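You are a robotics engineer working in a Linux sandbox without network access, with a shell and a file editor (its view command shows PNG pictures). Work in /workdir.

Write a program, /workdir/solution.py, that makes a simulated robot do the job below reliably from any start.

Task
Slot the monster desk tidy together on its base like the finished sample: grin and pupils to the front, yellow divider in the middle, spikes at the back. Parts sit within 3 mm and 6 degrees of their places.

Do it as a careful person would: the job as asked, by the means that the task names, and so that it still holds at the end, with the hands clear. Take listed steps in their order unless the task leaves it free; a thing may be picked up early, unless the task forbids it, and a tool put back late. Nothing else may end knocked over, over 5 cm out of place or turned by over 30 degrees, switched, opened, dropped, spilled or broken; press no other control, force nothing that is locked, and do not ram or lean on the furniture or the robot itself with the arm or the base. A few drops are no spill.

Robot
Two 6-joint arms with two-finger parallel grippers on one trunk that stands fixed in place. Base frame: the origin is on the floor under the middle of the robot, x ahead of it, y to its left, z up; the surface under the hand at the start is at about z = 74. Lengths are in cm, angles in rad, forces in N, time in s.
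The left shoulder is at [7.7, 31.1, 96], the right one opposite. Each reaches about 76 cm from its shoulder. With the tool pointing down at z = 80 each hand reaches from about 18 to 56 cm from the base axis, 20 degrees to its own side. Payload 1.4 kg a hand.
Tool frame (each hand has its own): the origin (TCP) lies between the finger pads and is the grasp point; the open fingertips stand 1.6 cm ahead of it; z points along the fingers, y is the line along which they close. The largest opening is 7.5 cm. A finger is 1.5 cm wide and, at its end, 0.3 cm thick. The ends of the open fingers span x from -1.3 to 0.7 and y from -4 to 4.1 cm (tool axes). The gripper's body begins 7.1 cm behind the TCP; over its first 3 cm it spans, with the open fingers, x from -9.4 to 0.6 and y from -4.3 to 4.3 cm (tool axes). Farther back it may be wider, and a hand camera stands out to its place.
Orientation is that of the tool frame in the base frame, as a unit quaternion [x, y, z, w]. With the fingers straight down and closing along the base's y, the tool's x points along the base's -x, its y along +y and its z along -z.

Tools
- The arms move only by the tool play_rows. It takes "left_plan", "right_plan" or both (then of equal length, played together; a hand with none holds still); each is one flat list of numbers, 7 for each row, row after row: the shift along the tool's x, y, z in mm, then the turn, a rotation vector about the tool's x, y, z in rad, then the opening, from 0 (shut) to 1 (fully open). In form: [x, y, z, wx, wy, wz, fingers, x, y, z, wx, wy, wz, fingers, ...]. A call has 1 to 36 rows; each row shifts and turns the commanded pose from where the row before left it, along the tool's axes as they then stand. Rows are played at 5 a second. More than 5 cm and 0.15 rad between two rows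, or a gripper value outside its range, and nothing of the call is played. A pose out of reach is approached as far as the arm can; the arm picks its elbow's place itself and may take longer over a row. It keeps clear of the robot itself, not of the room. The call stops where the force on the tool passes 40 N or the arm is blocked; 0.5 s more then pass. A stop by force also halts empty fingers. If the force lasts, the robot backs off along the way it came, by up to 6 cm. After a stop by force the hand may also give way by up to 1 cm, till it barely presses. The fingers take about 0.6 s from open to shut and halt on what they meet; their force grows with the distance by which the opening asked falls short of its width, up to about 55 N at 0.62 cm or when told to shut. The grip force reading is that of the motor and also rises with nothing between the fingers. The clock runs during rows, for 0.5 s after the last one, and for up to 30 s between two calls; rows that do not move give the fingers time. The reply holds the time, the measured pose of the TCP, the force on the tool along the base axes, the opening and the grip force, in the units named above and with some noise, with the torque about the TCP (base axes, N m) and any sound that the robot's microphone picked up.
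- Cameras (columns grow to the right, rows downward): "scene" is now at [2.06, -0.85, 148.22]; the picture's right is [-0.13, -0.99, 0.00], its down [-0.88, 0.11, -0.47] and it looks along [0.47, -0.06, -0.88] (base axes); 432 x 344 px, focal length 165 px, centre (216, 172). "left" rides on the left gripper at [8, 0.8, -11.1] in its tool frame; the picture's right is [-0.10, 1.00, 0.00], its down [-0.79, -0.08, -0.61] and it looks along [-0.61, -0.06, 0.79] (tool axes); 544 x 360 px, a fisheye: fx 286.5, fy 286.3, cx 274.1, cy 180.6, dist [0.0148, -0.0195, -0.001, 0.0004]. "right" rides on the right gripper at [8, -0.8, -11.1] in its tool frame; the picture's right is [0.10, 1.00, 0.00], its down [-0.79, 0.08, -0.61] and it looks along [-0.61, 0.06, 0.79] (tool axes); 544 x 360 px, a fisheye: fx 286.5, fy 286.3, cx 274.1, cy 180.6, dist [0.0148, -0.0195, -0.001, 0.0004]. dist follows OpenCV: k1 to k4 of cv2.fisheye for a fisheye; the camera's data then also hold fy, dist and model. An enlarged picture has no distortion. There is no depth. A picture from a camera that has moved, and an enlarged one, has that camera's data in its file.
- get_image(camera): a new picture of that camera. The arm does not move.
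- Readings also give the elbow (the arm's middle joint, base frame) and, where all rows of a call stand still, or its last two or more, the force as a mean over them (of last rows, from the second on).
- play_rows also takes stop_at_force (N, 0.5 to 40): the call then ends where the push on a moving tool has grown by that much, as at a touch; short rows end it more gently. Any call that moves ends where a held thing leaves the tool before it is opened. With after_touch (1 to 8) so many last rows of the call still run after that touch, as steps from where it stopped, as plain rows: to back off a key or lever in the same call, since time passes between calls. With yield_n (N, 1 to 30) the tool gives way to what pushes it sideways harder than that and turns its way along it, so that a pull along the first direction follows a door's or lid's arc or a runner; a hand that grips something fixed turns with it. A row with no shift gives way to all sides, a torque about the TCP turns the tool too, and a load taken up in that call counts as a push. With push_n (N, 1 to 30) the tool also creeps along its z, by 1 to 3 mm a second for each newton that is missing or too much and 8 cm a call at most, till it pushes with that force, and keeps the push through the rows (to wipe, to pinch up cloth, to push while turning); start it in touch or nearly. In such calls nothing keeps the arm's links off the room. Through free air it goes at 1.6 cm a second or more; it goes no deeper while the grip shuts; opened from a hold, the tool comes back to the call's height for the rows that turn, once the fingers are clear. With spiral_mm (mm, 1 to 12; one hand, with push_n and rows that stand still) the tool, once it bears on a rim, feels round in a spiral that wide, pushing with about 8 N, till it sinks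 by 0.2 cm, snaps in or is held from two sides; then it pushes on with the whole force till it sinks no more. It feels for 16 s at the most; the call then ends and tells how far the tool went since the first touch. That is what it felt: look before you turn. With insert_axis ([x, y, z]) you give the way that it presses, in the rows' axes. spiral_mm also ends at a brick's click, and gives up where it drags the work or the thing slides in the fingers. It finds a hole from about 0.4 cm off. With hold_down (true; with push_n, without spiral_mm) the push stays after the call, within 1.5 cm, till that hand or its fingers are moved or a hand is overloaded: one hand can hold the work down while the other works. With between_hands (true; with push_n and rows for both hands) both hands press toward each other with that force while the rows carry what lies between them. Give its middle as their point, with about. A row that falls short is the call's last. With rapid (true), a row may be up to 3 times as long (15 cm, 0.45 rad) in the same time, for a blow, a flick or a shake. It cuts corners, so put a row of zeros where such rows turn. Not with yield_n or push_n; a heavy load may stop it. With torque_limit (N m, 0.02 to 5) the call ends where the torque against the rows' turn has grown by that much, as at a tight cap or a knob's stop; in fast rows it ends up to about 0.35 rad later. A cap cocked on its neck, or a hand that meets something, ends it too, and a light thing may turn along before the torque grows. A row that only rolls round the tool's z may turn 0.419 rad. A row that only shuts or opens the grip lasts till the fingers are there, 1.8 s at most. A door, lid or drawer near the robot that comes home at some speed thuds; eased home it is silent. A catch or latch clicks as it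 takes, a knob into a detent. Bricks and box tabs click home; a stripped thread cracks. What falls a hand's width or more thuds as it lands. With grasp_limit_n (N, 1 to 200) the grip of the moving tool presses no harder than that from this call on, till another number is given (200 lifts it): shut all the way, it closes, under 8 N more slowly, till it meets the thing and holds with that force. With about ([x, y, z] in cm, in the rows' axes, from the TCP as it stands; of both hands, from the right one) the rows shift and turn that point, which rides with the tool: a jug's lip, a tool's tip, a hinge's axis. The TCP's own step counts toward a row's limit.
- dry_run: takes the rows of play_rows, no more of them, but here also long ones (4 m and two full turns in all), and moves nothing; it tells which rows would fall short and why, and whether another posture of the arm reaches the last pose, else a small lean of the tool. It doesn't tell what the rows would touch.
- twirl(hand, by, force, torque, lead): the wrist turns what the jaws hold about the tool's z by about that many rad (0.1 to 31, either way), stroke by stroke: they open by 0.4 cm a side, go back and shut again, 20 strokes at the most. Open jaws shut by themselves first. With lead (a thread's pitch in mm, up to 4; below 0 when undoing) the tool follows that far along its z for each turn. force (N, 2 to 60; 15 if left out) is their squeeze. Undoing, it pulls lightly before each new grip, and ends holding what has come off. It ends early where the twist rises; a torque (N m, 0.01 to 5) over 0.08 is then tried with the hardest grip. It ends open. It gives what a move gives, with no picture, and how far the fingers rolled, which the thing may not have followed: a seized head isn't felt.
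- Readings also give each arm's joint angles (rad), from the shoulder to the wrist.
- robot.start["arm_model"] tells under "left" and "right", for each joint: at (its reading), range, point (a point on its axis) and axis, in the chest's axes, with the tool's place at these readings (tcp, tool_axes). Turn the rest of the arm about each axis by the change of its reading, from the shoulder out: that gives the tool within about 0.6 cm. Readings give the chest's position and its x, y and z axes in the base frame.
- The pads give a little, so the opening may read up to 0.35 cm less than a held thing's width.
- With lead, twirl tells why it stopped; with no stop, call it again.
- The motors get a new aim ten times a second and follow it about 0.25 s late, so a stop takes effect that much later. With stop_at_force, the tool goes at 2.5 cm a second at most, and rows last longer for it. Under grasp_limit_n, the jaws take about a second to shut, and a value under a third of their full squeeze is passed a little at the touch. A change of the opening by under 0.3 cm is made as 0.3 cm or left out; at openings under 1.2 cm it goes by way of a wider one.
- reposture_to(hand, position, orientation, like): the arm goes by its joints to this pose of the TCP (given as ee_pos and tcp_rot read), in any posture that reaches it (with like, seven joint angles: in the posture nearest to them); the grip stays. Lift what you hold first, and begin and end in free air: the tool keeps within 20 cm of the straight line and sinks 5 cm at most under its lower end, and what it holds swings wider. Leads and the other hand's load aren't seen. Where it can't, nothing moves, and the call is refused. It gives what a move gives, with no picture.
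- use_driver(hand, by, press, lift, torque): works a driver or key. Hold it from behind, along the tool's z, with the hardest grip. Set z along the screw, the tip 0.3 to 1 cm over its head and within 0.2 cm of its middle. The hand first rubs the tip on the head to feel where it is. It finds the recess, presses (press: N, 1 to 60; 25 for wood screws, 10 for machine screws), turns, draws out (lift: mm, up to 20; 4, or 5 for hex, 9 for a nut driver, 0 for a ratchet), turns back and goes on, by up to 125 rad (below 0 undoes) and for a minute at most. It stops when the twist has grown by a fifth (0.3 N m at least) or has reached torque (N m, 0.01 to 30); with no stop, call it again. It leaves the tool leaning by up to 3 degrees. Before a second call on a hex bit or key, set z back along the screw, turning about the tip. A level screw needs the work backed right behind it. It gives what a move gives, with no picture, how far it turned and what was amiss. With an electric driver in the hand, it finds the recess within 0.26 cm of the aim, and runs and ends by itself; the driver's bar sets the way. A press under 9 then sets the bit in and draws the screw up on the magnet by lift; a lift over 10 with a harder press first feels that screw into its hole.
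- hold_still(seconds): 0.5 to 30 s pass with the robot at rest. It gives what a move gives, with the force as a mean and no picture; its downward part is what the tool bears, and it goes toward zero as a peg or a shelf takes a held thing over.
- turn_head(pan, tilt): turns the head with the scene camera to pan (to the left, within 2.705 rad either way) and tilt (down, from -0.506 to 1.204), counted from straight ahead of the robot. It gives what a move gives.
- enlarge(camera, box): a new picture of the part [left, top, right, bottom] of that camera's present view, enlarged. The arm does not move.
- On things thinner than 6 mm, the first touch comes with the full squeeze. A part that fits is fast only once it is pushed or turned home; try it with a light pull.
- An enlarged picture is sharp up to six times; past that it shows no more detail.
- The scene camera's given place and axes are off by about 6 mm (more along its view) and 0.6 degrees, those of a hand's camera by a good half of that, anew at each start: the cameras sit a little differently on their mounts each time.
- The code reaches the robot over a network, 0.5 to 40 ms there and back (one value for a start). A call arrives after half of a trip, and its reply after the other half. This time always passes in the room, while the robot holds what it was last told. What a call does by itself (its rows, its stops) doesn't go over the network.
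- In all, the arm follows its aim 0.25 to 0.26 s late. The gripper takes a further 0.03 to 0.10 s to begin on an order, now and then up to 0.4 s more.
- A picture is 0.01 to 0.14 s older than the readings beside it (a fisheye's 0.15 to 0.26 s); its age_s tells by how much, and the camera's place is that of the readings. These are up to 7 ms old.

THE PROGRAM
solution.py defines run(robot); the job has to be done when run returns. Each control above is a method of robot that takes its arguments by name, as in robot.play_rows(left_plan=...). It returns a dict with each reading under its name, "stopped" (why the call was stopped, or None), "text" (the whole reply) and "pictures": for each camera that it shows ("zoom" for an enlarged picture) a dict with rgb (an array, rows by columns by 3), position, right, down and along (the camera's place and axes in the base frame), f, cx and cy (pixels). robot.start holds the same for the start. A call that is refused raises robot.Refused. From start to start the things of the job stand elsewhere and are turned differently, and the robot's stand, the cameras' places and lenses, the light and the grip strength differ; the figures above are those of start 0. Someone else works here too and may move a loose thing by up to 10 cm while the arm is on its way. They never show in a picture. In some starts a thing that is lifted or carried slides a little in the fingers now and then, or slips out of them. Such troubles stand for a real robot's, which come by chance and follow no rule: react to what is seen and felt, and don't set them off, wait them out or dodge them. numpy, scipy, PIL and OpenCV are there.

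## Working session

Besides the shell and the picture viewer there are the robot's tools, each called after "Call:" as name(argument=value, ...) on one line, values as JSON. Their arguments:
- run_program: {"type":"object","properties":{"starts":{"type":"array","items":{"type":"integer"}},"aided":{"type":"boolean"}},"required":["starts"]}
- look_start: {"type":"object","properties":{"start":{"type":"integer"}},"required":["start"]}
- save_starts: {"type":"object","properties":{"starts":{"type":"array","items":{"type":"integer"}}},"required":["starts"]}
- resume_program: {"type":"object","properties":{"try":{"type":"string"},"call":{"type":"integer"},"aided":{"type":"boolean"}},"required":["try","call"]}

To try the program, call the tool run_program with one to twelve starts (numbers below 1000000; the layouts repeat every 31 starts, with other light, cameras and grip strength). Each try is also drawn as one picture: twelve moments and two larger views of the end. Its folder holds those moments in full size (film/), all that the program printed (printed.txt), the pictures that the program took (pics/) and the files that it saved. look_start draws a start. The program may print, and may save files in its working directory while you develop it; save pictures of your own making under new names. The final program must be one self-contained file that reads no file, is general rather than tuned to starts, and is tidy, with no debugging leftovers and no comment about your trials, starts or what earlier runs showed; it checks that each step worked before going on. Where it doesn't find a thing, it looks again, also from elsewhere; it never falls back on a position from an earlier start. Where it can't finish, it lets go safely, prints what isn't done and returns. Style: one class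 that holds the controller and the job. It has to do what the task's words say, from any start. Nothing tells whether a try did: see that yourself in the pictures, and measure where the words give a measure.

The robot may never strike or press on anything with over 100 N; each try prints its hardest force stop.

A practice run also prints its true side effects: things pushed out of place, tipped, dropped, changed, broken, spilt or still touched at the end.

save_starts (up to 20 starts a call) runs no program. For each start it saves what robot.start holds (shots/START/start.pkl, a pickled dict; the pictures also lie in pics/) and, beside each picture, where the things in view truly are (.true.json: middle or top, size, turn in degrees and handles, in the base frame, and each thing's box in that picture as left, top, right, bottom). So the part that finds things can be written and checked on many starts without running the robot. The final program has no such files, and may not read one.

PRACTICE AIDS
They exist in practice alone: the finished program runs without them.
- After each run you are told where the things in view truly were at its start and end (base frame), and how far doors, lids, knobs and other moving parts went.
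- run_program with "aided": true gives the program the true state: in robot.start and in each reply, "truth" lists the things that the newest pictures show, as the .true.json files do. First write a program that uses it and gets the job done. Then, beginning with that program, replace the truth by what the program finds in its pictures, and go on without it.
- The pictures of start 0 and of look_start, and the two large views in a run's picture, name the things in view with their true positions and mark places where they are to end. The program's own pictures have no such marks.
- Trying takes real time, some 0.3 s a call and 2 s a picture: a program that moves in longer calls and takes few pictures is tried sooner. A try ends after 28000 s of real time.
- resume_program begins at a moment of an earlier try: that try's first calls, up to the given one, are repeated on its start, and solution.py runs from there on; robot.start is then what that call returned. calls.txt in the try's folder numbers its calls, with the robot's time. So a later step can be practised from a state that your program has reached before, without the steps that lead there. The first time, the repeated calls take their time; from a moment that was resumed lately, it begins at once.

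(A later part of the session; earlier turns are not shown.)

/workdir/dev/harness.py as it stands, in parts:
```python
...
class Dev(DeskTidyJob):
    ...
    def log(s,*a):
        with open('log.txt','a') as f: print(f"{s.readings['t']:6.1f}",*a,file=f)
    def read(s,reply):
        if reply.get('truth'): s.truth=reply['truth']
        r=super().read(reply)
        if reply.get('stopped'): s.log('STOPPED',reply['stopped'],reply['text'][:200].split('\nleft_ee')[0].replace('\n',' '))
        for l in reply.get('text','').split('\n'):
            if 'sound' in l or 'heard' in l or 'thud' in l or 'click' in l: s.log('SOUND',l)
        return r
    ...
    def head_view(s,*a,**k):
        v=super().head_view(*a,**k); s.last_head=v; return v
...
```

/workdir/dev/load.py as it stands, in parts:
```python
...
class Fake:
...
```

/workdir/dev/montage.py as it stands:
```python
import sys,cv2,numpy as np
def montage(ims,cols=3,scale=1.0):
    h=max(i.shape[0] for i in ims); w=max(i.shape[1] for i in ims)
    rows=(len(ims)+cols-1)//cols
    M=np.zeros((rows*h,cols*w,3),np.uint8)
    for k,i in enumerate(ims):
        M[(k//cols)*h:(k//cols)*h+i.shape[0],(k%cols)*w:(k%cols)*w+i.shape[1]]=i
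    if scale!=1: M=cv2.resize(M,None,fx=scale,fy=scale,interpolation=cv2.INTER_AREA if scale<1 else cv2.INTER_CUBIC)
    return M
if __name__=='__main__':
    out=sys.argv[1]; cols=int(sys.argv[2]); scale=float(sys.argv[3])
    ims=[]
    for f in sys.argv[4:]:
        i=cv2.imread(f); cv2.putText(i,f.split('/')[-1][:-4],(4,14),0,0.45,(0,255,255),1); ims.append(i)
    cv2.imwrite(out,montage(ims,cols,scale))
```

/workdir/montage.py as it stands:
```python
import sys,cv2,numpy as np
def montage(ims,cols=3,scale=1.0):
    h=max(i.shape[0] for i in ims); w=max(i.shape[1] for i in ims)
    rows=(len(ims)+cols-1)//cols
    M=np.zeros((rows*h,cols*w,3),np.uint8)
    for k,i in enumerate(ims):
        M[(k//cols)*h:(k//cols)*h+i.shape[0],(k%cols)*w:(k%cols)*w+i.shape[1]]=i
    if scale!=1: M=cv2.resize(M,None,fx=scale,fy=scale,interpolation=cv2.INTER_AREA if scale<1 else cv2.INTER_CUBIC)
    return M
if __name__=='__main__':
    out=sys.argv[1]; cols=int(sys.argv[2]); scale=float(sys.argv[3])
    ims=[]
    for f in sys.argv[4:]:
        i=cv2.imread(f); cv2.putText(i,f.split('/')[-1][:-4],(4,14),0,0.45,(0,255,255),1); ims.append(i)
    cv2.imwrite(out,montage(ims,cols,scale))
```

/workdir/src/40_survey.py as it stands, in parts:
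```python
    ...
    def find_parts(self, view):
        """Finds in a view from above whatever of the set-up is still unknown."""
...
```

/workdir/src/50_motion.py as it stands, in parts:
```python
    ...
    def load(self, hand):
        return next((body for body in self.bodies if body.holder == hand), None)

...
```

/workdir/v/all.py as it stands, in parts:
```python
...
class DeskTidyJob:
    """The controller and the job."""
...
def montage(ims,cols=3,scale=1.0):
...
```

```bash
cd /workdir; cat src/40_survey.py src/50_motion.py
```

```text
    # ---------------------------------------------------------------- finding things

    def head_view(self, middle, size):
        """Enlarged head pictures of an area of the table, joined into one view from above."""
        picture = self.read(self.robot.get_image(camera="scene"))["pictures"]["scene"]
        head, (height, width) = self.camera_pose(picture), picture["rgb"].shape[:2]
        lens = Record(pose=head, focal=picture["f"], centre=np.array([picture["cx"], picture["cy"]]))
        above = Record(pose=frame(-Y, -X, -Z, head[:3, 3]), centre=np.zeros(2),
                       focal=MAP_SCALE * (head[2, 3] - BOARD_Z))
        extent = (np.array(size[::-1]) * MAP_SCALE).astype(int)
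        above.centre = extent / 2 - self.project(above, [*middle[:2], BOARD_Z])
        grid = np.stack(np.meshgrid(*(np.arange(count) + 0.5 for count in extent)), axis=-1)
        ground = self.unproject(above, grid, BOARD_Z)
        rays = (self.project(lens, ground) - lens.centre) / lens.focal
        mosaic = np.float32(self.sample(picture["rgb"], rays * lens.focal + lens.centre - 0.5))
        tile = np.array([0.54, 0.43]) * lens.focal
        pixels = rays.reshape(-1, 2) * lens.focal + lens.centre
        low, high = np.percentile(pixels, (1, 99), axis=0)
        starts = [np.linspace(a, b - c, int(np.ceil((b - a) / c - 0.1)))
                  for a, b, c in zip(low, high, tile)]
        for corner in itertools.product(*starts):
            corner = np.clip(corner, 0, (width, height) - tile - 0.01)
            reply = self.robot.enlarge(camera="scene", box=[*corner, *(corner + tile)])
            zoom = self.read(reply)["pictures"]["zoom"]
            spots = rays * zoom["f"] + (zoom["cx"] - 0.5, zoom["cy"] - 0.5)
            covered = ((spots > 0) & (spots < np.array(zoom["rgb"].shape[1::-1]) - 1)).all(axis=-1)
            sharp = self.sample(zoom["rgb"], spots, cv2.INTER_CUBIC)[covered]
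            if covered.any():
                mosaic[covered] = sharp * np.median((mosaic[covered] + 1) / (sharp + 1.0))
        return self.make_view("scene", mosaic, above.focal, above.centre, above.pose)

    def covered(self, view, bodies, margin):
        """The pixels that these bodies fill, with a margin in pixels."""
        mask = np.zeros(view.label.shape, np.uint8)
        for body in bodies:
            for piece in body.shape.solids:
                pixels = self.project(view, place(body.pose, piece.corners))
                cv2.fillConvexPoly(mask, cv2.convexHull(np.round(pixels).astype(np.int32)), 1)
        return cv2.dilate(mask, np.ones((2 * margin + 1,) * 2, np.uint8)) > 0

    def blobs(self, view, mask, height, least):
        """Where the patches of at least this area lie at that height, the largest first."""
        mask = cv2.morphologyEx(mask.astype(np.uint8), cv2.MORPH_OPEN, np.ones((3, 3), np.uint8))
        _, _, stats, centres = cv2.connectedComponentsWithStats(mask)
        spots = self.unproject(view, centres[1:], height)
        areas = stats[1:, 4] * ((spots - view.pose[:3, 3]) @ view.pose[:3, 2] / view.focal) ** 2
        return [spots[i] for i in np.argsort(-areas)[:8] if areas[i] > least]

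    def guesses(self, view, body, rests, spot, radius):
        """Scored poses of a body near a spot, one for each way of resting and heading."""
        pixel = length(view.pose[:3, 3] - spot) / view.focal
        pitch = max(radius / 28, 2 * pixel)
        line = np.arange(-radius, radius + pitch / 2, pitch)
        offsets, found = np.stack(np.meshgrid(line, line, [0]), axis=-1).reshape(-1, 3), []
        for rest in rests:
            body.pose = shift(*(spot - place(rest, body.shape.middle))[:2]) @ rest
            edges = self.outline(view, body, alone=radius > 4)
            if len(edges) > 12:
                share, edges = min(1, len(edges) / 30), edges[::len(edges) // 90 + 1]
                pixels, normals, flow = self.trace(view, body.pose, edges)
                moved = pixels + np.moveaxis(flow[..., :3] @ rest[:3, :3].T @ offsets.T, -1, 0)
                score = self.nearness(view, edges, moved, normals, max(2.0, pitch / pixel))
                found.append((share * score.max(), shift(*offsets[score.argmax()]) @ body.pose))
        return found

    def discover(self, view, body, guesses, doubts, trials=4):
        """Fits the best guesses in turn and keeps the one that the view bears out best."""
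        before, results = self.snapshot(), []
        for _, pose in sorted(guesses, key=lambda guess: -guess[0])[:trials]:
            self.assume(body, pose, doubts(pose))
            self.fit(view, [body])
            merit = (body.support - 0.35) * np.sqrt(len(body.spots))
            results.append((merit, body.support, pose, self.snapshot()))
            self.restore(before, view)
        merit, support, pose, after = max(results, key=lambda result: result[0], default=[0] * 4)
        if support < 0.5 or merit < 1.5:
            return False
        body.anchor, body.holder = pose, None
        self.bodies.append(body)
        self.restore(after, view)
        return True

    @staticmethod
    def headings(rest, step, end=360):
        return [turn(Z * (angle - 90) * DEGREE) @ rest for angle in np.arange(0, end, step)]

    @staticmethod
    def resting(cm, degrees, sink=0.03, lean=0.3):
        """The doubts of a thing that rests on something level, as a function of its pose."""
        return lambda pose: np.kron(np.eye(2), np.abs(pose[:3, :3].T)) @ doubt(
            (cm, cm, sink), (lean, lean, degrees))

    def find_parts(self, view):
        """Finds in a view from above whatever of the set-up is still unknown."""
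        upright, known = shift(z=BOARD_Z), [body.kind for body in self.bodies]
        colours = {"sample": ORANGE, **PANEL_COLOURS}
        for kind in ("sample", "side", "side", "spiked", "divider", "face"):
            if kind in known:
                known.remove(kind)
                continue
            body = self.new_body(kind)
            free = ~self.covered(view, [part for part in self.bodies if part.kind in colours], 3)
            rests = self.headings(upright, 10, 360 if kind in ("sample", "face") else 180)
            spots = self.blobs(view, (view.label == colours[kind]) & free, BOARD_Z + 5, 4.0)[:3]
            guesses = [guess for spot in spots for guess in self.guesses(
                view, body, rests, spot, 10 if kind == "sample" else 5)]
            if self.discover(view, body, guesses, self.resting(0.6, 5)) and kind != "sample":
                stand = self.new_body("stand")
                self.assume(stand, body.pose, doubt(0.1, 0.5))
                self.bodies.append(stand)
        if self.bodies and not self.named("base"):
            base, board = self.new_body("base"), self.new_body("board")
            spot = np.mean([body.pose[:3, 3] for body in self.bodies], axis=0)
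            rests = self.headings(turn(-Z * np.pi / 2) @ upright, 10, 180)
            guesses = self.guesses(view, base, rests, spot, 22)
            if self.discover(view, base, guesses, self.resting(0.8, 5, 0.01, 0.05)):
                self.assume(board, base.pose, doubt((1.5, 1.5, 0.01), (0.02, 0.02, 0.5)))
                self.bodies.append(board)
                self.fit(view, self.landmarks())
                self.fit(view, [board])
                self.bodies.append(Record(kind="room", shape=SHAPES["room"], holder=None,
                                          slot=None, anchor=board.pose, pose=board.pose))

    def named(self, *kinds):
        return [body for body in self.bodies if body.kind in kinds]

    def landmarks(self):
        return self.named("base", "sample", *PANEL_COLOURS)

    # ---------------------------------------------------------------- moving

    def play(self, hand, path=(), opening=None, still=0, **options):
        """Moves an arm by the steps between its reading and these joint readings."""
        arm = self.arms[hand]
        arm.opening = arm.opening if opening is None else opening
        fingers, pose, rows = np.clip(arm.opening / MAX_OPENING, 0, 1), arm.reading, []
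        for goal in arm_chain(hand, np.reshape(path, (-1, 6)))[0]:
            step, pose = gap(np.eye(4), inverse(pose) @ goal), goal
            count = int(max(length(step[:3]) / 4.8, length(step[3:]) / 0.145)) + 1
            step /= count
            rows += [[*10 * step[:3] @ turn(i * step[3:])[:3, :3], *step[3:], fingers]
                     for i in range(count)]
        rows += [[0] * 6 + [fingers]] * still
        for first in range(0, len(rows), 36):
            plan = {hand + "_plan": np.ravel(rows[first:first + 36]).tolist()}
            if self.read(self.robot.play_rows(**plan, **options))["stopped"]:
                return False
        return True

    def line(self, hand, goal, pitch=0.7):
        """The joint readings along a straight way to a tool pose."""
        start = self.tool(hand)
        step = gap(start, goal)
        count = int(max(length(step[:3]) / pitch, length(step[3:]) / 0.06)) + 1
        tools = [shift(*share * step[:3]) @ turn(share * step[3:], start[:3, 3]) @ start
                 for share in np.arange(1, count + 1) / count]
        angles, slack = self.solve(hand, np.array(tools))
        if slack.min() < -0.03:
            raise Trouble(f"the {hand} hand cannot reach its goal")
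        return angles

    def steer(self, hand, goal, tolerance=0.1, tries=3):
        """Brings the tool to a nearby pose, going by the readings; returns what is left."""
        for attempt in range(tries + 1):
            error = gap(self.tool(hand), goal)
            left = max(length(error[:3]), 8 * length(error[3:]))
            if left < tolerance or attempt == tries:
                return left
            if not self.play(hand, self.line(hand, goal), still=1):
                raise Trouble(f"the {hand} hand met something")

    def load(self, hand):
        return next((body for body in self.bodies if body.holder == hand), None)

    @staticmethod
    def distances(points, radii, bodies, limit=4.0):
        """For sets of balls, how far each set stays from the bodies, up to a limit."""
        least = np.full(len(points), limit)
        low, high = points.min(axis=1), points.max(axis=1)
        for body in bodies:
            middle = place(body.pose, body.shape.middle)
            sets = np.flatnonzero(length(np.clip(middle, low, high) - middle)
                                  < body.shape.radius + radii.max() + limit)
            local = place(inverse(body.pose), points[sets])
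            apart = np.maximum(body.shape.low - local, local - body.shape.high).max(axis=-1) - radii
            which, ball = np.nonzero(apart < least[sets, None])
            for piece in body.shape.solids if len(which) else ():
                height = (local[which, ball] @ piece.planes[:, :3].T + piece.planes[:, 3]).max(axis=1)
                np.minimum.at(least, sets[which], height - radii[ball])
        return least

    def clearance(self, hand, angles, opening, bodies, others=None, load=None):
        """How far an arm at these joint readings keeps from bodies and from the robot."""
        angles = angles + self.estimate[self.arms[hand].slot[:6]]
        tools = self.trunk(hand) @ arm_chain(hand, angles)[0]
        probes = gripper_probes(round(opening, 1))
        if load:
            points = place(inverse(self.tool(hand)) @ load.pose, skin(load.shape.solids, 1.0))
            probes = np.vstack([probes, np.c_[points, np.zeros(len(points))]])
        balls, radii = arm_balls(hand, angles)
        least = np.minimum(self.distances(place(tools, probes[:, :3]), probes[:, 3], bodies),
                           self.distances(balls[:, 6:11], radii[6:11], bodies))
        robot = [length(balls[:, 9:, :2]) - radii[9:] - 8.0,
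                 length(balls[:, 11:, None] - balls[:, None, :4]).min(axis=2) - radii[11:] - 4.0]
        for other in [self.arms[OTHER[hand]].angles] if others is None else others:
            centres = arm_balls(OTHER[hand], other[None])[0][0]
            robot.append((length(balls[:, :, None] - centres) - radii).min(axis=2) - radii - 1.0)
        return np.minimum(least, np.hstack(robot).min(axis=1))

    def route(self, hand, goal):
        """A free path of joint readings to the goal, or None."""
        arm, load = self.arms[hand], self.load(hand)
        bodies = [body for body in self.bodies if body is not load]
        ends = np.array([arm.angles, goal])
        margins = self.clearance(hand, ends, arm.width, bodies, load=load) - 0.15
        spots = arm_chain(hand, ends)[0][:, :3, 3]
        rise = np.array([0, -1, 0, 1, 0, 0])
        detours = [[]] + [[ends[0] + a * rise, ends[1] + b * rise]
                          for a, b in ((0.12, 0.12), (0.25, 0.1), (0.1, 0.25), (0.3, 0.3), (0.5, 0.5))]
        for _ in range(40):
            first, last = ends + self.random.uniform(0.05, 0.4, (2, 1)) * rise
            middle = (first + last) / 2 + self.random.normal(0, 0.3, 6) + 0.15 * rise
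            detours.append([first, middle, last])
        for detour in detours:
            stops = [ends[0], *np.clip(np.reshape(detour, (-1, 6)), *(JOINT_RANGE + (0.03, -0.03)).T), goal]
            legs = [np.linspace(a, b, int(np.abs((b - a) * JOINT_PACE).max()) + 2)[1:]
                    for a, b in zip(stops, stops[1:])]
            path = np.vstack(legs)
            away = length(arm_chain(hand, path)[0][:, None, :3, 3] - spots)
            needed = np.minimum((margins + 0.2 * np.maximum(away - 1, 0)).min(axis=1), 2.0)
            if all((self.clearance(hand, path[part], arm.width, bodies, load=load) > needed[part]).all()
                   for part in (slice(0, None, 4), slice(2, None, 4), slice(1, None, 2))):
                return np.vstack([leg[(len(leg) - 1) % 2::2] for leg in legs])
        return None

    def travel(self, hand, goal):
        """Takes the tool to a pose by a free path, parking the other arm if it is in the way."""
        angles = self.solve(hand, goal)[0]
        if np.abs(angles - self.arms[hand].angles).max() < 0.03:
            return
        path = self.route(hand, angles)
        if path is None and not self.load(OTHER[hand]) and not self.parked(OTHER[hand]):
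            self.park(OTHER[hand])
            path = self.route(hand, angles)
        if path is None:
            raise Trouble(f"the {hand} hand has no free way")
        for first in range(0, len(path), 10 ** 3):
            if not self.play(hand, path[first:], still=1):
                raise Trouble(f"the {hand} hand met something")

    def parked(self, hand):
        return length(self.tool(hand)[:3, 3] - PARKING[hand]) < 4

    def park(self, hand):
        if not self.parked(hand):
            self.travel(hand, shift(*PARKING[hand]) @ TOOL_DOWN)

    # ---------------------------------------------------------------- looking

    def hand_view(self, hand, points, least=200):
        """A hand camera's picture, enlarged round these points."""
        lens = self.arms[hand].lens
        size = np.array(lens["rgb"].shape[1::-1])
        local = place(inverse(self.tool(hand) @ self.eyepoint(hand)), points)
        angles = np.arctan2(length(local[:, :2]), local[:, 2])
        pixels = (lens["cx"], lens["cy"]) + lens["f"] * angles[:, None] * unit(local[:, :2])
        pixels = np.clip(pixels, (50, 0), size - (50, 0))
        low, high = pixels.min(axis=0), pixels.max(axis=0)
        half = np.clip((high - low).max() + 30, least, size[1]) / 2
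        middle = np.clip((low + high) / 2, half, size - half)
        box = np.clip(np.round([middle - half, middle + half]), 0, size)
        zoom = self.read(self.robot.enlarge(camera=hand, box=box.ravel().tolist()))["pictures"]["zoom"]
        return self.make_view(hand, zoom["rgb"], zoom["f"], (zoom["cx"], zoom["cy"]))

    def observe(self, view):
        """Folds a view into the estimate; returns the bodies that are not where they were."""
        bodies = [body for body in self.named("base", "sample", "eye", *PANEL_COLOURS)]
        before = self.snapshot()
        self.fit(view, bodies)
        lost = [body for body in bodies if len(body.spots) > 20 and body.support < 0.4]
        if lost:
            self.restore(before, view)
            rest = [body for body in bodies if not any(body is other for other in lost)]
            self.fit(view, rest)
        return lost

    def look(self, hand, *bodies, least=200):
        corners = np.vstack([place(body.pose, body.shape.box.corners) for body in bodies])
        return self.observe(self.hand_view(hand, corners, least))

    def viewpoint(self, hand, points, towards, distances=(24, 29), others=None, margin=2.5):
        """A free tool pose from which the camera sees the points, from near a given direction."""
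        arm, spot = self.arms[hand], points.mean(axis=0)
        headings, pitches = np.meshgrid(np.arange(24) * np.pi / 12, np.arange(18, 85, 13) * DEGREE)
        outward, sideways = arm_plane(headings.ravel())
        sights = link(np.pi / 2 + pitches.ravel(), outward)
        cameras = np.array([frame(side, np.cross(sight, side), sight, spot)
                            for sight, side in zip(sights, sideways)])
        mounts = np.array([shift(z=-distance) @ turn(Z * roll * np.pi / 6) @ turn(-X * aim * DEGREE)
                           @ inverse(self.eyepoint(hand)) for distance in distances
                           for roll in range(12) for aim in (10, 20)])
        tools = (cameras[:, None] @ mounts).reshape(-1, 4, 4)
        angles, slack = self.solve(hand, tools)
        turned = np.arccos(np.clip(-sights @ unit(np.array(towards)).T, -1, 1)).min(axis=1)
        costs = np.repeat(turned, len(mounts)) + 0.06 * length(angles - arm.angles)
        order = [i for i in np.argsort(costs) if slack[i] > 0.12]
        screens, found = self.bodies + [self.arms[OTHER[hand]].gripper], []
        for first in range(0, len(order), 50):
            batch = np.array(order[first:first + 50])
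            for i in batch[self.clearance(hand, angles[batch], MAX_OPENING, self.bodies, others) > margin]:
                own = Record(shape=gripper_shape(MAX_OPENING), pose=tools[i])
                camera = (tools[i] @ self.eyepoint(hand))[:3, 3]
                found.append((costs[i] + 2 * self.hidden(points, camera, screens + [own]).mean(), i))
            if found and (len(found) > 120 or min(found)[0] < costs[batch[-1]]):
                break
        for _, i in sorted(found)[:4]:
            if self.route(hand, angles[i]) is not None:
                return tools[i]
        return None
```

```bash
cd /workdir; cat src/60_plan.py src/70_job.py; echo ------; cat dev/harness.py dev/x3.py dev/draw.py dev/load.py; cat runs/013_start1/log.txt; ls runs/013_start1
```

```text
    # ---------------------------------------------------------------- planning

    @staticmethod
    def backed_off(tools, distance=4.5):
        """The tool poses from which these are approached."""
        tools = tools.copy()
        tools[..., :3, 3] += distance * unit(Z - tools[..., :3, 2])
        return tools

    @staticmethod
    def holds(grasps, taking):
        """The tool's poses in a part's axes while it takes the part, or once it carries it."""
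        return np.array([turn(X * grasp.lean, grasp.pose[:3, 3]) @ grasp.pose
                         if taking and grasp.lean else grasp.pose for grasp in grasps])

    def station(self, body, pose, rise, taking=False, **details):
        """A pose at which a part is taken or left, with each hand's cost for each grasp."""
        tools, costs = pose @ self.holds(GRASPS[body.kind], taking), []
        corners = np.array([(x, y, z) for x, z in ((-9.6, -5.2), (10.5, -9.7)) for y in (-4, 4)])
        headroom = place(tools, corners)[..., 2].min(axis=1) - TABLE_Z
        for hand in HANDS:
            slack = self.solve(hand, np.array([tools, shift(z=rise) @ tools, self.backed_off(tools)]))[1]
            slack = (slack + [[0], [0.02], [0.04]]).min(axis=0)
            cost = 6 * np.maximum(0.2 - slack, 0) + 0.12 * np.maximum(6 - headroom, 0)
            costs.append(np.where((slack > 0.03) & (headroom > 0), cost, np.inf))
        return Record(pose=pose, tools=tools, costs=np.array(costs), checked=set(), **details)

    def is_free(self, body, station, side, index):
        """Whether a grasp at a station keeps clear of everything; a tight one costs more."""
        if (side, index) in station.checked:
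            return True
        station.checked.add((side, index))
        hand, grasp, tool = list(HANDS)[side], GRASPS[body.kind][index], station.tools[index]
        angles = self.solve(hand, np.array([self.backed_off(tool, back) for back in (0, 1.5, 3, 4.5)]))[0]
        others = [other for other in self.bodies if other is not body]
        least = self.clearance(hand, angles, grasp.opening, others, others=[]).min()
        own = self.clearance(hand, angles, grasp.opening, [Record(shape=body.shape, pose=station.pose)], [])
        station.costs[side, index] += 1.5 * max(0.6 - least, 0) if min(least, own.min()) > 0.1 else np.inf
        return False

    def plan(self, body, goals):
        """The first move of the cheapest way to bring a part to one of the goal poses."""
        grasps = GRASPS[body.kind]
        effort = np.array([grasp.cost for grasp in grasps])
        start = self.station(body, body.pose, 3.0, taking=True)
        ends = [self.station(body, goal, SEAT_DEPTH[body.kind] + 1.0, then=None) for goal in goals]
        while True:
            costs = np.array([start.costs + end.costs + effort for end in ends])
            end, side, index = np.unravel_index(costs.argmin(), costs.shape)
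            if np.isinf(costs.min()):
                raise Trouble(f"no grasp brings the {body.kind} to its place")
            if all([self.is_free(body, station, side, index) for station in (start, ends[end])]):
                return Record(hand=list(HANDS)[side], grasp=grasps[index], end=ends[end], cost=costs.min())

    # ---------------------------------------------------------------- handling

    def take(self, hand, body, grasp):
        """Picks a part up."""
        arm, hold = self.arms[hand], self.holds([grasp], taking=True)[0]
        self.play(hand, opening=grasp.opening + 1.0, still=1)
        self.travel(hand, self.backed_off(body.pose @ hold))
        for back in (4.5, 2.9):
            self.steer(hand, self.backed_off(body.pose @ hold, back), 0.2, 2)
            if any(lost is body for lost in self.look(hand, body)):
                raise Trouble(f"the {body.kind} is not where it was")
        self.play(hand, opening=grasp.opening, still=1)
        self.steer(hand, body.pose @ hold, 0.08, 4)
        self.play(hand, opening=0, still=5, grasp_limit_n=GRIP_FORCE)
        if abs(arm.width - grasp.width + 0.1) > 0.35:
            raise Trouble(f"the {hand} hand missed the {body.kind}")
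        self.assume(body, self.centred(hand, body.pose, grasp), doubt((0.15, 0.03, 0.15), (0.7, 1.5, 0.7)), hand)
        self.play(hand, self.line(hand, shift(z=3.2) @ self.tool(hand), 0.4), still=1)

    def centred(self, hand, pose, grasp):
        """A part's pose once the fingers have squared it up between their pads."""
        tool = self.tool(hand)
        closing = (pose @ grasp.pose)[:3, 1]
        pose = turn(np.cross(closing, tool[:3, 1]), tool[:3, 3]) @ pose
        return shift(*tool[:3, 1] * ((tool - pose @ grasp.pose)[:3, 3] @ tool[:3, 1])) @ pose
------

import pickle,time,traceback,os
np.set_printoptions(precision=2,suppress=True,linewidth=250)
class Dev(DeskTidyJob):
    n=0; truth=None; t0=time.time(); pics=True
    def log(s,*a):
        with open('log.txt','a') as f: print(f"{s.readings['t']:6.1f}",*a,file=f)
    def read(s,reply):
        if reply.get('truth'): s.truth=reply['truth']
        r=super().read(reply)
        if reply.get('stopped'): s.log('STOPPED',reply['stopped'],reply['text'][:200].split('\nleft_ee')[0].replace('\n',' '))
        for l in reply.get('text','').split('\n'):
            if 'sound' in l or 'heard' in l or 'thud' in l or 'click' in l: s.log('SOUND',l)
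        return r
    def save(s,view,tag='',bodies=None):
        s.n+=1
        if s.pics:
            im=overlay(s,view,bodies,scale=1); cv2.putText(im,f"{s.n} t{s.readings['t']:.0f} {view.holder} {tag}",(4,16),0,.55,(0,0,255),1); cv2.imwrite(f"o{s.n:03d}.jpg",im)
    def observe(s,view,*a,**k):
        p0=view.pose.copy(); lost=super().observe(view,*a,**k); s.save(view); g=gap(p0,view.pose)
        s.log('  look',s.n,view.holder,f"cam {length(g[:3])*10:.1f}mm {length(g[3:])/DEGREE:.2f}d",' '.join(f"{b.kind}{'*' if b.holder else ''}:{len(b.spots)}/{b.support:.2f}" for b in s.bodies if b.kind not in('board',) and len(getattr(b,'spots',[]))>5),'LOST '+str([b.kind for b in lost]) if lost else '')
        return lost
    def head_view(s,*a,**k):
        v=super().head_view(*a,**k); s.last_head=v; return v
def mmdeg(g): return np.r_[g[:3]*10,g[3:]/DEGREE]
def run(robot):
    j=Dev(robot)
    try: experiment(j)
    except Exception: j.log(traceback.format_exc()); print('EXC',traceback.format_exc()[-300:])
    j.log('real',round(time.time()-j.t0),'cpu',round(time.process_time()))
def checkpoint(j,name):
    d={k:v for k,v in j.__dict__.items() if k not in('robot','last_head')}; pickle.dump(d,open(name+'.pkl','wb')); j.log('CHECKPOINT',name,'calls',j.robot.n if hasattr(j.robot,'n') else '')
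def prologue(j):
    for h in HANDS: j.park(h)
    j.read(j.robot.turn_head(pan=0.0,tilt=1.05))
    v=j.head_view((47,-2),(64,124)); j.find_parts(v); j.save(v)
    base=j.named('base')[0]
    for h in HANDS:
        pts=place(base.pose,base.shape.box.corners*(1.2,1.2,1)+(0,0,1))
        T=j.viewpoint(h,pts,[(-1,HANDS[h],1.6)],margin=3.9); j.travel(h,T)
        v=j.hand_view(h,pts,360); j.observe(v); g=j.arms[h].gripper; j.fit(v,[g]); j.log('fingers',g.support,j.estimate[j.arms[h].slot[12:15]])
        j.park(h)
    return base
def experiment(j):
    base=prologue(j)
    side=min(j.named('side'),key=lambda b:b.pose[1,3]); G=base.pose@SEATS['right side'][1]
    m=j.plan(side,[G,G@HALF_TURN]); h=m.hand; o=OTHER[h]; a=j.arms[h]; G=m.end.pose
    j.log('plan',h,m.cost,m.grasp.pose[:3,2:].T,m.grasp.lean)
    j.take(h,side,m.grasp); j.log('width',a.width,j.readings[h+'_gripper_force']); j.look(h,side)
    j.travel(h,shift(z=2.2)@G@inverse(side.pose)@j.tool(h)); j.look(h,side,base)
    pts=place(G,[(x,0,z) for x in(-5,0,5) for z in(1,3,5)])
    T=j.viewpoint(o,pts,[G[:3,1]+.5*Z,-G[:3,1]+.5*Z]); j.travel(o,T); j.look(o,side); j.look(h,side,base)
    j.log('inhand',mmdeg(j.estimate[side.slot]))
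    for k,pt in enumerate([(5.3,0,.3),(-5.3,0,.3)]):
        for c in HANDS:
            v=j.hand_view(c,place(side.pose,[pt]),60); j.save(v,'foot',[side])
    checkpoint(j,'hover')
    for z in(1.2,.9,.85,.6,.3,0,-.3):
        for i in range(4):
            tgt=shift(z=z)@G@inverse(side.pose)@j.tool(h)
            left=j.steer(h,tgt,.04,3 if z>.8 else 1); j.look(o,side); j.look(h,side)
            j.log('z',z,'off',mmdeg(gap(np.eye(4),inverse(G)@side.pose)),'F',j.readings[h+'_wrist_force'],'inhand',mmdeg(j.estimate[side.slot]))
            if left<.04 or z<.8: break
    j.play(h,opening=2.0,still=4); j.assume(side,side.pose,doubt(.1,2)); j.look(o,side);j.look(h,side)
    j.steer(h,j.backed_off(j.tool(h)),1,1); j.loosen(side.slot,doubt(.05,1)); j.look(o,side); j.look(h,side); j.log('final',mmdeg(gap(np.eye(4),inverse(G)@side.pose)))
def overlay(self,view,bodies=None,scale=2):
    im=cv2.resize(np.clip(view.image[...,::-1],0,255).astype(np.uint8),None,fx=scale,fy=scale,interpolation=cv2.INTER_CUBIC)
    for b in (self.bodies if bodies is None else bodies):
        if not len(b.shape.edges): continue
        e=self.outline(view,b)
        if not len(e): continue
        px,n,_=self.trace(view,b.pose,e); off,cl=self.find_edges(view,e,px,n,3)
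        for q,o,c in zip(px,off,cl):
            cv2.circle(im,tuple(np.round(((q+.5)*scale-.5)*16).astype(int)),14,(255,0,0) if c<.12 else (0,255,0) if abs(o)<.7 else (0,255,255) if abs(o)<1.6 else (0,0,255),-1,shift=4)
    return im
def montage(ims,cols=3,scale=1.0):
    h=max(i.shape[0] for i in ims); w=max(i.shape[1] for i in ims)
    rows=(len(ims)+cols-1)//cols
    M=np.zeros((rows*h,cols*w,3),np.uint8)
    for k,i in enumerate(ims):
        M[(k//cols)*h:(k//cols)*h+i.shape[0],(k%cols)*w:(k%cols)*w+i.shape[1]]=i
    if scale!=1: M=cv2.resize(M,None,fx=scale,fy=scale,interpolation=cv2.INTER_AREA if scale<1 else cv2.INTER_CUBIC)
    return M
import os; os.environ['OPENBLAS_NUM_THREADS']='1'
import glob,pickle,time,sys
exec(compile(''.join(open(f).read() for f in sorted(glob.glob('/workdir/src/*.py')))+open('/workdir/dev/draw.py').read(),'/workdir/v/all.py','exec'))
open('/workdir/v/all.py','w').write(''.join(open(f).read() for f in sorted(glob.glob('/workdir/src/*.py')))+open('/workdir/dev/draw.py').read())
np.set_printoptions(precision=2,suppress=True,linewidth=200)
class Fake:
    def __init__(s,n,L):
        s.start=pickle.load(open(f'/workdir/shots/{n}/start.pkl','rb')); s.L=L; s.i=0
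    def get_image(s,camera): return {**s.L[0]['state'],'pictures':{'scene':s.L[0]['pic']}}
    def enlarge(s,camera,box):
        s.i=s.i%4+1; return {'pictures':{'zoom':s.L[s.i]['pic']}}
def yaw(P): return np.degrees(np.arctan2(P[1,0],P[0,0]))
  20.8   look 2 left cam 6.9mm 2.57d sample:295/0.56 side:69/1.00 divider:118/0.92 face:220/0.95 base:540/0.99 
  20.8 fingers 1.0 [-0.13  0.04 -0.45]
  31.0   look 3 right cam 2.6mm 1.56d side:68/0.88 side:130/0.56 divider:143/0.63 face:172/0.98 base:540/0.95 
  31.0 fingers 1.0 [ 0.06 -0.01  0.23]
  36.6 plan left 0.13707783890401884 [[ 0.5   0.   -0.87]
 [-2.1   0.    7.57]] 0.0
  43.9   look 4 left cam 2.7mm 0.77d sample:10/0.50 side:151/0.89 side:20/0.90 face:124/0.87 base:386/0.79 
  46.7   look 5 left cam 0.4mm 0.13d sample:6/0.50 side:168/0.74 side:23/0.74 face:103/0.72 base:342/0.79 
  56.8 width 0.53 36.7
  56.8   look 6 left cam 0.7mm 0.12d sample:176/0.48 side*:126/0.71 side:29/0.90 base:373/0.83 
  62.4   look 7 left cam 1.9mm 0.44d side*:151/0.50 divider:133/0.84 base:416/0.93 
  68.1   look 8 right cam 1.5mm 0.45d side*:282/0.57 side:154/0.87 divider:17/0.00 face:98/0.76 base:261/0.46 
  68.1   look 9 left cam 0.3mm 0.04d side*:148/0.49 divider:139/0.83 base:422/0.90 
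  68.1 inhand [-1.55  0.02 -0.33  0.04  0.81  0.08]
  68.1 CHECKPOINT hover calls <function Robot.__getattr__.<locals>.call at 0x7f6169683a60>
  72.0   look 14 right cam 0.3mm 0.18d side*:275/0.77 side:154/0.86 divider:38/0.84 face:102/0.82 base:216/0.41 
  72.0   look 15 left cam 0.9mm 0.14d side*:148/0.64 face:53/1.00 base:254/0.55 
  72.0 z 1.2 off [ 0.79  0.15  7.68  0.12 -0.02  0.17] F [-2.9, 2.6, 0.1] inhand [-1.12  0.   -1.7   0.06  0.91  0.1 ]
  75.2   look 16 right cam 0.1mm 0.07d side*:278/0.78 side:156/0.86 divider:27/0.07 face:101/0.78 base:251/0.49 LOST ['divider']
  75.2   look 17 left cam 0.7mm 0.11d side*:150/0.86 face:57/1.00 base:206/0.82 
  75.2 z 1.2 off [-0.23  0.71 12.58  0.   -0.09  0.09] F [0.6, -0.5, -0.3] inhand [-0.98  0.   -2.48  0.08  0.98  0.1 ]
  78.7   look 18 right cam 0.1mm 0.06d side*:277/0.94 side:161/0.84 face:101/0.76 base:254/0.50 
  78.7   look 19 left cam 0.9mm 0.18d side*:150/0.87 face:65/0.91 base:246/0.91 
  78.7 z 1.2 off [ 1.46 -2.5  16.46 -0.26 -0.11 -0.11] F [-3.4, 3.6, -0.7] inhand [-0.97  0.01 -2.91  0.08  1.04  0.1 ]
  81.9   look 20 right cam 0.2mm 0.03d side*:277/0.85 side:170/0.85 divider:26/0.12 face:102/0.82 base:252/0.48 LOST ['divider']
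  81.9   look 21 left cam 0.4mm 0.03d side*:150/0.74 face:56/1.00 base:251/0.69 
  81.9 z 1.2 off [-0.1   0.13 11.77  0.07  0.1  -0.06] F [0.7, -1.1, 0.3] inhand [-0.93  0.02 -3.13  0.09  1.06  0.12]
  85.3   look 22 right cam 0.1mm 0.04d side*:235/0.91 side:169/0.86 divider:79/0.39 face:103/0.80 base:216/0.40 LOST ['divider']
  85.3   look 23 left cam 0.5mm 0.08d side*:113/0.79 face:53/0.96 base:200/0.84 
  85.3 z 0.9 off [-0.71  0.72  6.53  0.09  0.13 -0.05] F [0.8, -0.1, 0.2] inhand [-0.85  0.02 -3.38  0.09  1.12  0.12]
  88.7   look 24 right cam 0.2mm 0.02d side*:237/0.91 side:170/0.85 divider:70/0.39 face:103/0.80 base:215/0.41 LOST ['divider']
  88.7   look 25 left cam 0.4mm 0.06d side*:150/0.70 face:53/1.00 base:234/0.74 
  88.7 z 0.9 off [ 0.26  0.29  6.89 -0.08 -0.03  0.3 ] F [-0.9, 3.4, -0.7] inhand [-0.8   0.02 -3.56  0.1   1.15  0.12]
  91.1   look 26 right cam 0.1mm 0.03d side*:275/0.93 side:170/0.84 divider:49/0.20 face:103/0.81 base:213/0.44 LOST ['divider']
  91.1   look 27 left cam 0.4mm 0.04d side*:150/0.88 face:53/1.00 base:203/0.87 
  91.1 z 0.9 off [-0.38  0.95  8.78  0.25  0.05 -0.18] F [-0.2, -0.9, -0.6] inhand [-0.78  0.02 -3.7   0.1   1.18  0.12]
  94.5   look 28 right cam 0.1mm 0.02d side*:275/0.91 side:169/0.85 divider:60/0.22 face:103/0.83 base:212/0.42 LOST ['divider']
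  94.5   look 29 left cam 0.5mm 0.10d side*:150/0.57 face:58/1.00 base:245/0.71 
  94.5 z 0.85 off [-0.5  -0.35  7.91 -0.15  0.06  0.15] F [0.1, 0.2, -1.2] inhand [-0.78  0.02 -3.8   0.09  1.2   0.12]
  97.8   look 30 right cam 0.0mm 0.01d side*:276/0.90 side:168/0.86 divider:25/0.16 face:104/0.82 base:252/0.34 LOST ['divider', 'base']
  97.8   look 31 left cam 0.2mm 0.04d side*:150/0.58 face:57/1.00 base:249/0.72 
  97.8 z 0.85 off [ 0.22 -0.15  9.91  0.06 -0.16 -0.14] F [-0.2, 0.0, 0.0] inhand [-0.78  0.02 -3.84  0.09  1.2   0.12]
 101.1   look 32 right cam 0.1mm 0.03d side*:276/0.86 side:168/0.85 divider:11/0.45 face:104/0.80 base:217/0.44 
 101.1   look 33 left cam 0.4mm 0.10d side*:150/0.57 face:57/0.95 base:244/0.80 
 101.1 z 0.85 off [ 0.66 -0.42  9.52  0.01 -0.08  0.01] F [-2.9, 3.1, -0.8] inhand [-0.78  0.02 -3.9   0.09  1.23  0.12]
 103.4   look 34 right cam 0.1mm 0.01d side*:275/0.90 side:167/0.84 divider:55/0.15 face:104/0.81 base:214/0.42 LOST ['divider']
 103.4   look 35 left cam 0.2mm 0.02d side*:150/0.81 face:54/1.00 base:232/0.77 
 103.4 z 0.85 off [ 0.01  0.46  7.99  0.07 -0.    0.01] F [0.0, 0.4, -0.4] inhand [-0.77  0.03 -3.98  0.09  1.24  0.13]
 104.9   look 36 right cam 0.1mm 0.03d side*:233/0.93 side:166/0.86 divider:91/0.49 face:105/0.79 base:212/0.43 
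 104.9   look 37 left cam 0.1mm 0.04d side*:89/0.84 face:57/1.00 base:249/0.80 
 104.9 z 0.6 off [-0.52 -0.39  5.04 -0.17  0.13  0.05] F [-0.1, -0.6, -0.7] inhand [-0.75  0.02 -4.03  0.09  1.26  0.13]
 106.3   look 38 right cam 0.1mm 0.03d side*:233/0.94 side:168/0.84 divider:93/0.51 face:101/0.82 base:212/0.43 
 106.3   look 39 left cam 0.2mm 0.04d side*:89/0.82 face:52/1.00 base:249/0.68 
 106.3 z 0.3 off [-0.5  -0.24  4.76 -0.18  0.13  0.01] F [-0.9, -0.4, 0.4] inhand [-0.73  0.02 -4.07  0.08  1.27  0.14]
 107.7   look 40 right cam 0.1mm 0.03d side*:226/0.92 side:167/0.84 divider:112/0.70 face:102/0.88 base:212/0.40 
 107.7   look 41 left cam 0.2mm 0.04d side*:86/0.83 face:47/1.00 base:254/0.86 
 107.7 z 0 off [-0.32 -0.52  0.92 -0.09  0.13  0.04] F [-0.1, 1.4, 1.1] inhand [-0.71  0.02 -4.11  0.08  1.29  0.14]
 109.0   look 42 right cam 0.1mm 0.01d side*:226/0.93 side:166/0.83 divider:80/0.99 face:102/0.86 base:214/0.40 
 109.0   look 43 left cam 0.2mm 0.04d side*:86/0.85 face:47/1.00 base:254/0.85 
 109.0 z -0.3 off [ 0.06 -0.64  1.13  0.02 -0.06  0.06] F [2.8, -3.2, 3.2] inhand [-0.71  0.02 -4.14  0.08  1.3   0.14]
 111.0   look 44 right cam 0.5mm 0.02d side:224/0.93 side:167/0.83 divider:82/0.96 face:102/0.85 base:200/0.39 LOST ['base']
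 111.0   look 45 left cam 0.4mm 0.04d side:149/0.99 face:46/1.00 base:253/0.82 
 114.0   look 46 right cam 0.2mm 0.01d side:243/0.95 side:166/0.83 spiked:57/0.77 divider:82/0.96 face:102/0.78 base:179/0.41 
 114.0   look 47 left cam 1.2mm 0.18d side:152/0.85 face:50/0.92 base:233/0.86 
 114.0 final [ 0.16 -0.79  0.22  0.2   0.08  0.1 ]
 114.0 real 96 cpu 24
calls.txt
film
film.png
hover.pkl
log.txt
o001.jpg
o002.jpg
o003.jpg
o004.jpg
o005.jpg
o006.jpg
o007.jpg
o008.jpg
o009.jpg
o010.jpg
o011.jpg
o012.jpg
o013.jpg
o014.jpg
o015.jpg
o016.jpg
o017.jpg
o018.jpg
o019.jpg
o020.jpg
o021.jpg
o022.jpg
o023.jpg
o024.jpg
o025.jpg
o026.jpg
o027.jpg
o028.jpg
o029.jpg
o030.jpg
o031.jpg
o032.jpg
o033.jpg
o034.jpg
o035.jpg
o036.jpg
o037.jpg
o038.jpg
o039.jpg
o040.jpg
o041.jpg
o042.jpg
o043.jpg
o044.jpg
o045.jpg
o046.jpg
o047.jpg
pics
printed.txt
solution.py
```

```bash
cd /workdir; python3 montage.py v/m.png 3 0.8 runs/013_start1/o005.jpg runs/013_start1/o007.jpg runs/013_start1/o008.jpg runs/013_start1/o030.jpg runs/013_start1/o031.jpg runs/013_start1/o046.jpg; python3 montage.py v/m2.png 4 0.7 runs/013_start1/o01[0-3].jpg
```

```text
(no output)
```

View /workdir/v/m.png

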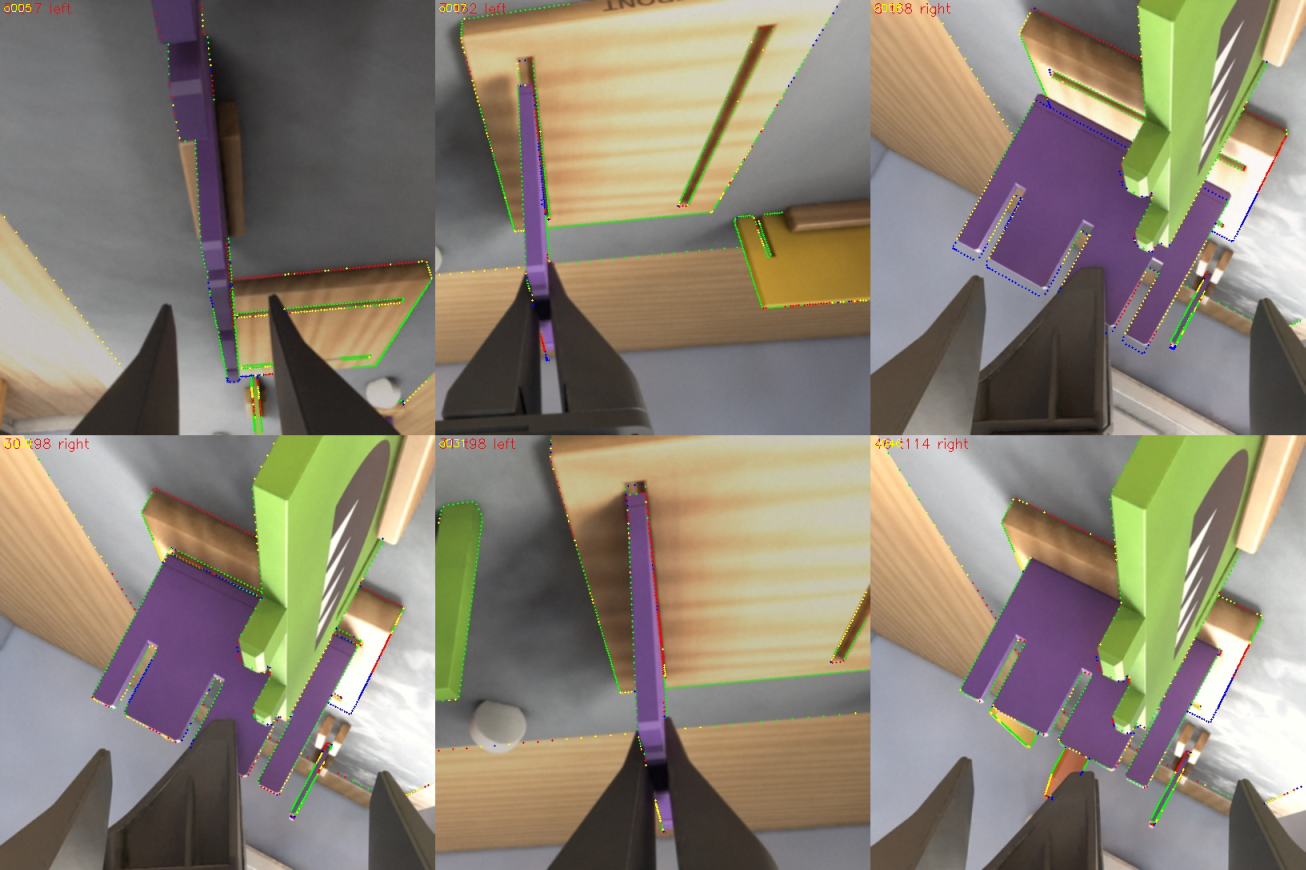

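View /workdir/v/m2.png

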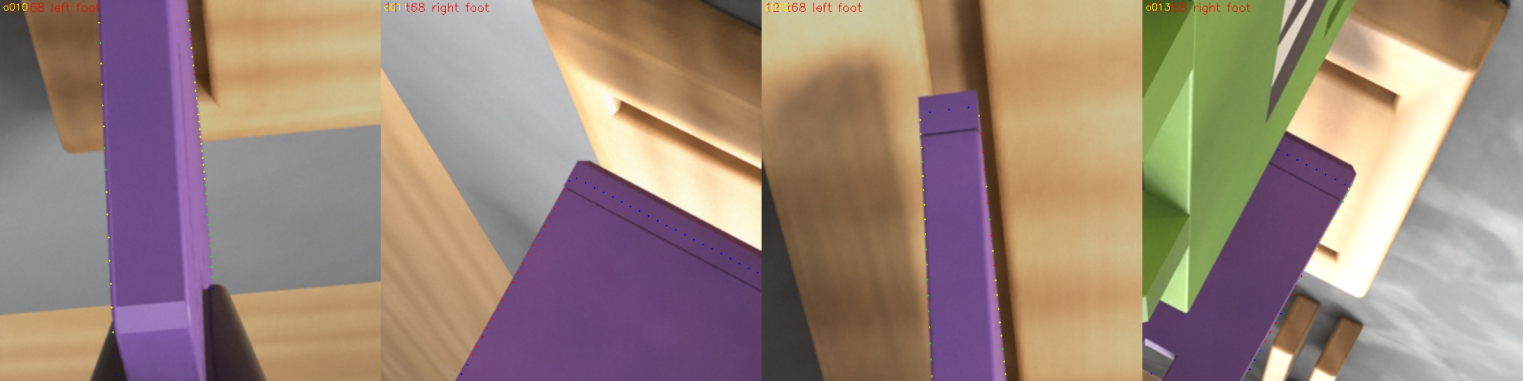

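```bash
cd /workdir; cat dev/t13.py; ls runs | tr '\n' ' '; python3 - <<'E'
import json,glob
f=glob.glob('shots/4/**/*scene*.true.json',recursive=True)[0]
for t in json.load(open(f)): print(t)
E
```

```text
exec(open('dev/load.py').read())
ims=[]
for f in sorted(glob.glob('runs/010_start*/log.pkl')):
    L=pickle.load(open(f,'rb')); n=int(f.split('start')[1].split('/')[0])
    for h in HANDS:
        j=DeskTidyJob(Fake(n,L)); j.balance=lambda v,c,i:i
        for k,e in zip((-1,1),[e for e in L if e['cam']==h and e['tag']=='tip']):
            j.read(e['state']); p=e['pic']; v=j.make_view(h,p['rgb'],p['f'],(p['cx'],p['cy'])); w=j.arms[h].width
            ys=k*w/2+np.linspace(-1,1,200)+k*.15; zs=np.linspace(2.6,0.6,200); G=np.stack(np.meshgrid(ys,zs),-1); P=np.c_[np.full(40000,.7),G.reshape(-1,2)]
            R=j.sample(v.image,j.project(v,place(j.tool(h),P)).reshape(200,200,2))[...,::-1]; R=np.ascontiguousarray((255*np.clip(R/255,0,1)**.6).astype(np.uint8))
            cv2.drawMarker(R,(100,100),(0,0,255),0,14); ims.append(R)
cv2.imwrite('v/m.png',montage(ims,8,1))
002_start1 004_start0 005_start0 006_start0 006_start4 006_start7 007_start0 008_start0 009_start0 009_start12 009_start13 009_start15 009_start16 009_start17 009_start18 009_start19 009_start20 009_start22 009_start4 009_start7 010_start1 010_start10 010_start18 010_start2 010_start25 010_start5 010_start8 010_start9 011_start0 011_start3 012_start1 013_start1 time_s
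things
```

```bash
cd /workdir; python3 - <<'E'
import json,glob
f=glob.glob('shots/4/**/*scene*.true.json',recursive=True)[0]
for t in json.load(open(f))['things']: print(str(t)[:330])
E
cat > dev/t15.py <<'E'
exec(open('dev/load.py').read())
import json
out={}
for f in sorted(glob.glob('runs/009_start*/log.pkl')):
    L=pickle.load(open(f,'rb')); n=int(f.split('start')[1].split('/')[0])
    j=DeskTidyJob(Fake(n,L)); v=j.head_view((47,-2),(64,124)); j.find_parts(v)
    j.robot=None; out[n]=(j,v)
pickle.dump({n:(j.__dict__,v) for n,(j,v) in out.items()},open('v/heads.pkl','wb'))
ims=[np.clip(v.image[...,::-1],0,255).astype(np.uint8)[60:520,480:1116] for j,v in out.values()]
print(list(out)); cv2.imwrite('v/m.png',montage(ims,4,.6))
E
python3 dev/t15.py
```

```text
{'name': 'side panel', 'centre': [44.5, 29.5, 79.2], 'size': [11.2, 0.6, 8.7], 'yaw': -90.0, 'tilt': 0, 'foot_top_z': [74.9, 83.6], 'box': [135, 152, 167, 164]}
{'name': 'side panel', 'centre': [44.5, 44.0, 79.2], 'size': [11.2, 0.6, 8.7], 'yaw': -90.0, 'tilt': 0, 'foot_top_z': [74.9, 83.6], 'box': [100, 151, 135, 163]}
{'name': 'spiked panel', 'centre': [57.0, 45.0, 80.9], 'size': [13.2, 0.6, 12.0], 'yaw': -90.0, 'tilt': 0, 'foot_top_z': [74.9, 86.9], 'box': [104, 123, 141, 141]}
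{'name': 'divider panel', 'centre': [60.5, 29.5, 78.9], 'size': [13.2, 0.6, 8.0], 'yaw': -90.0, 'tilt': 0, 'foot_top_z': [74.9, 82.9], 'box': [142, 123, 174, 136]}
{'name': 'face panel', 'centre': [46.0, -5.5, 79.5], 'size': [13.2, 0.6, 9.2], 'yaw': -90.0, 'tilt': 0, 'foot_top_z': [74.9, 84.1], 'box': [218, 150, 250, 163]}
{'name': 'wooden eye', 'centre': [38.6, -34.9, 75.5], 'size': [3.4, 1.6, 3.0], 'yaw': 82.0, 'tilt': 180, 'foot_top_z': [74.0, 77.0], 'box': [298, 174, 307, 181]}
{'name': 'wooden eye', 'centre': [50.9, -5.1, 76.4], 'size': [3.4, 1.6, 3.0], 'yaw': -131.0, 'tilt': 0, 'foot_top_z': [74.9, 77.9]}
{'name': 'red jumper', 'centre': [53.3, -54.9, 76.7], 'corners': [[44.0, -53.1, 76.5], [58.2, -66.4, 75.2], [63.1, -58.3, 74.1], [48.9, -43.7, 75.0]], 'top_z': 83.2, 'own_corners': [[54.2, -45.6, 74.5], [58.6, -66.1, 74.2], [52.2, -57.0, 74.1], [51.1, -55.7, 74.1]], 'lies_open': 0.15, 'neck': [60.5, -57.3, 74.2], 'box': [317, 12
{'name': 'finished desk tidy', 'centre': [58.3, -20.5, 81.6], 'size': [15.0, 13.6, 13.4], 'yaw': -90.0, 'tilt': 0, 'foot_top_z': [74.9, 88.3], 'box': [248, 113, 285, 153]}
[0, 12, 13, 15, 16, 17, 18, 19, 20, 22, 4, 7]
```

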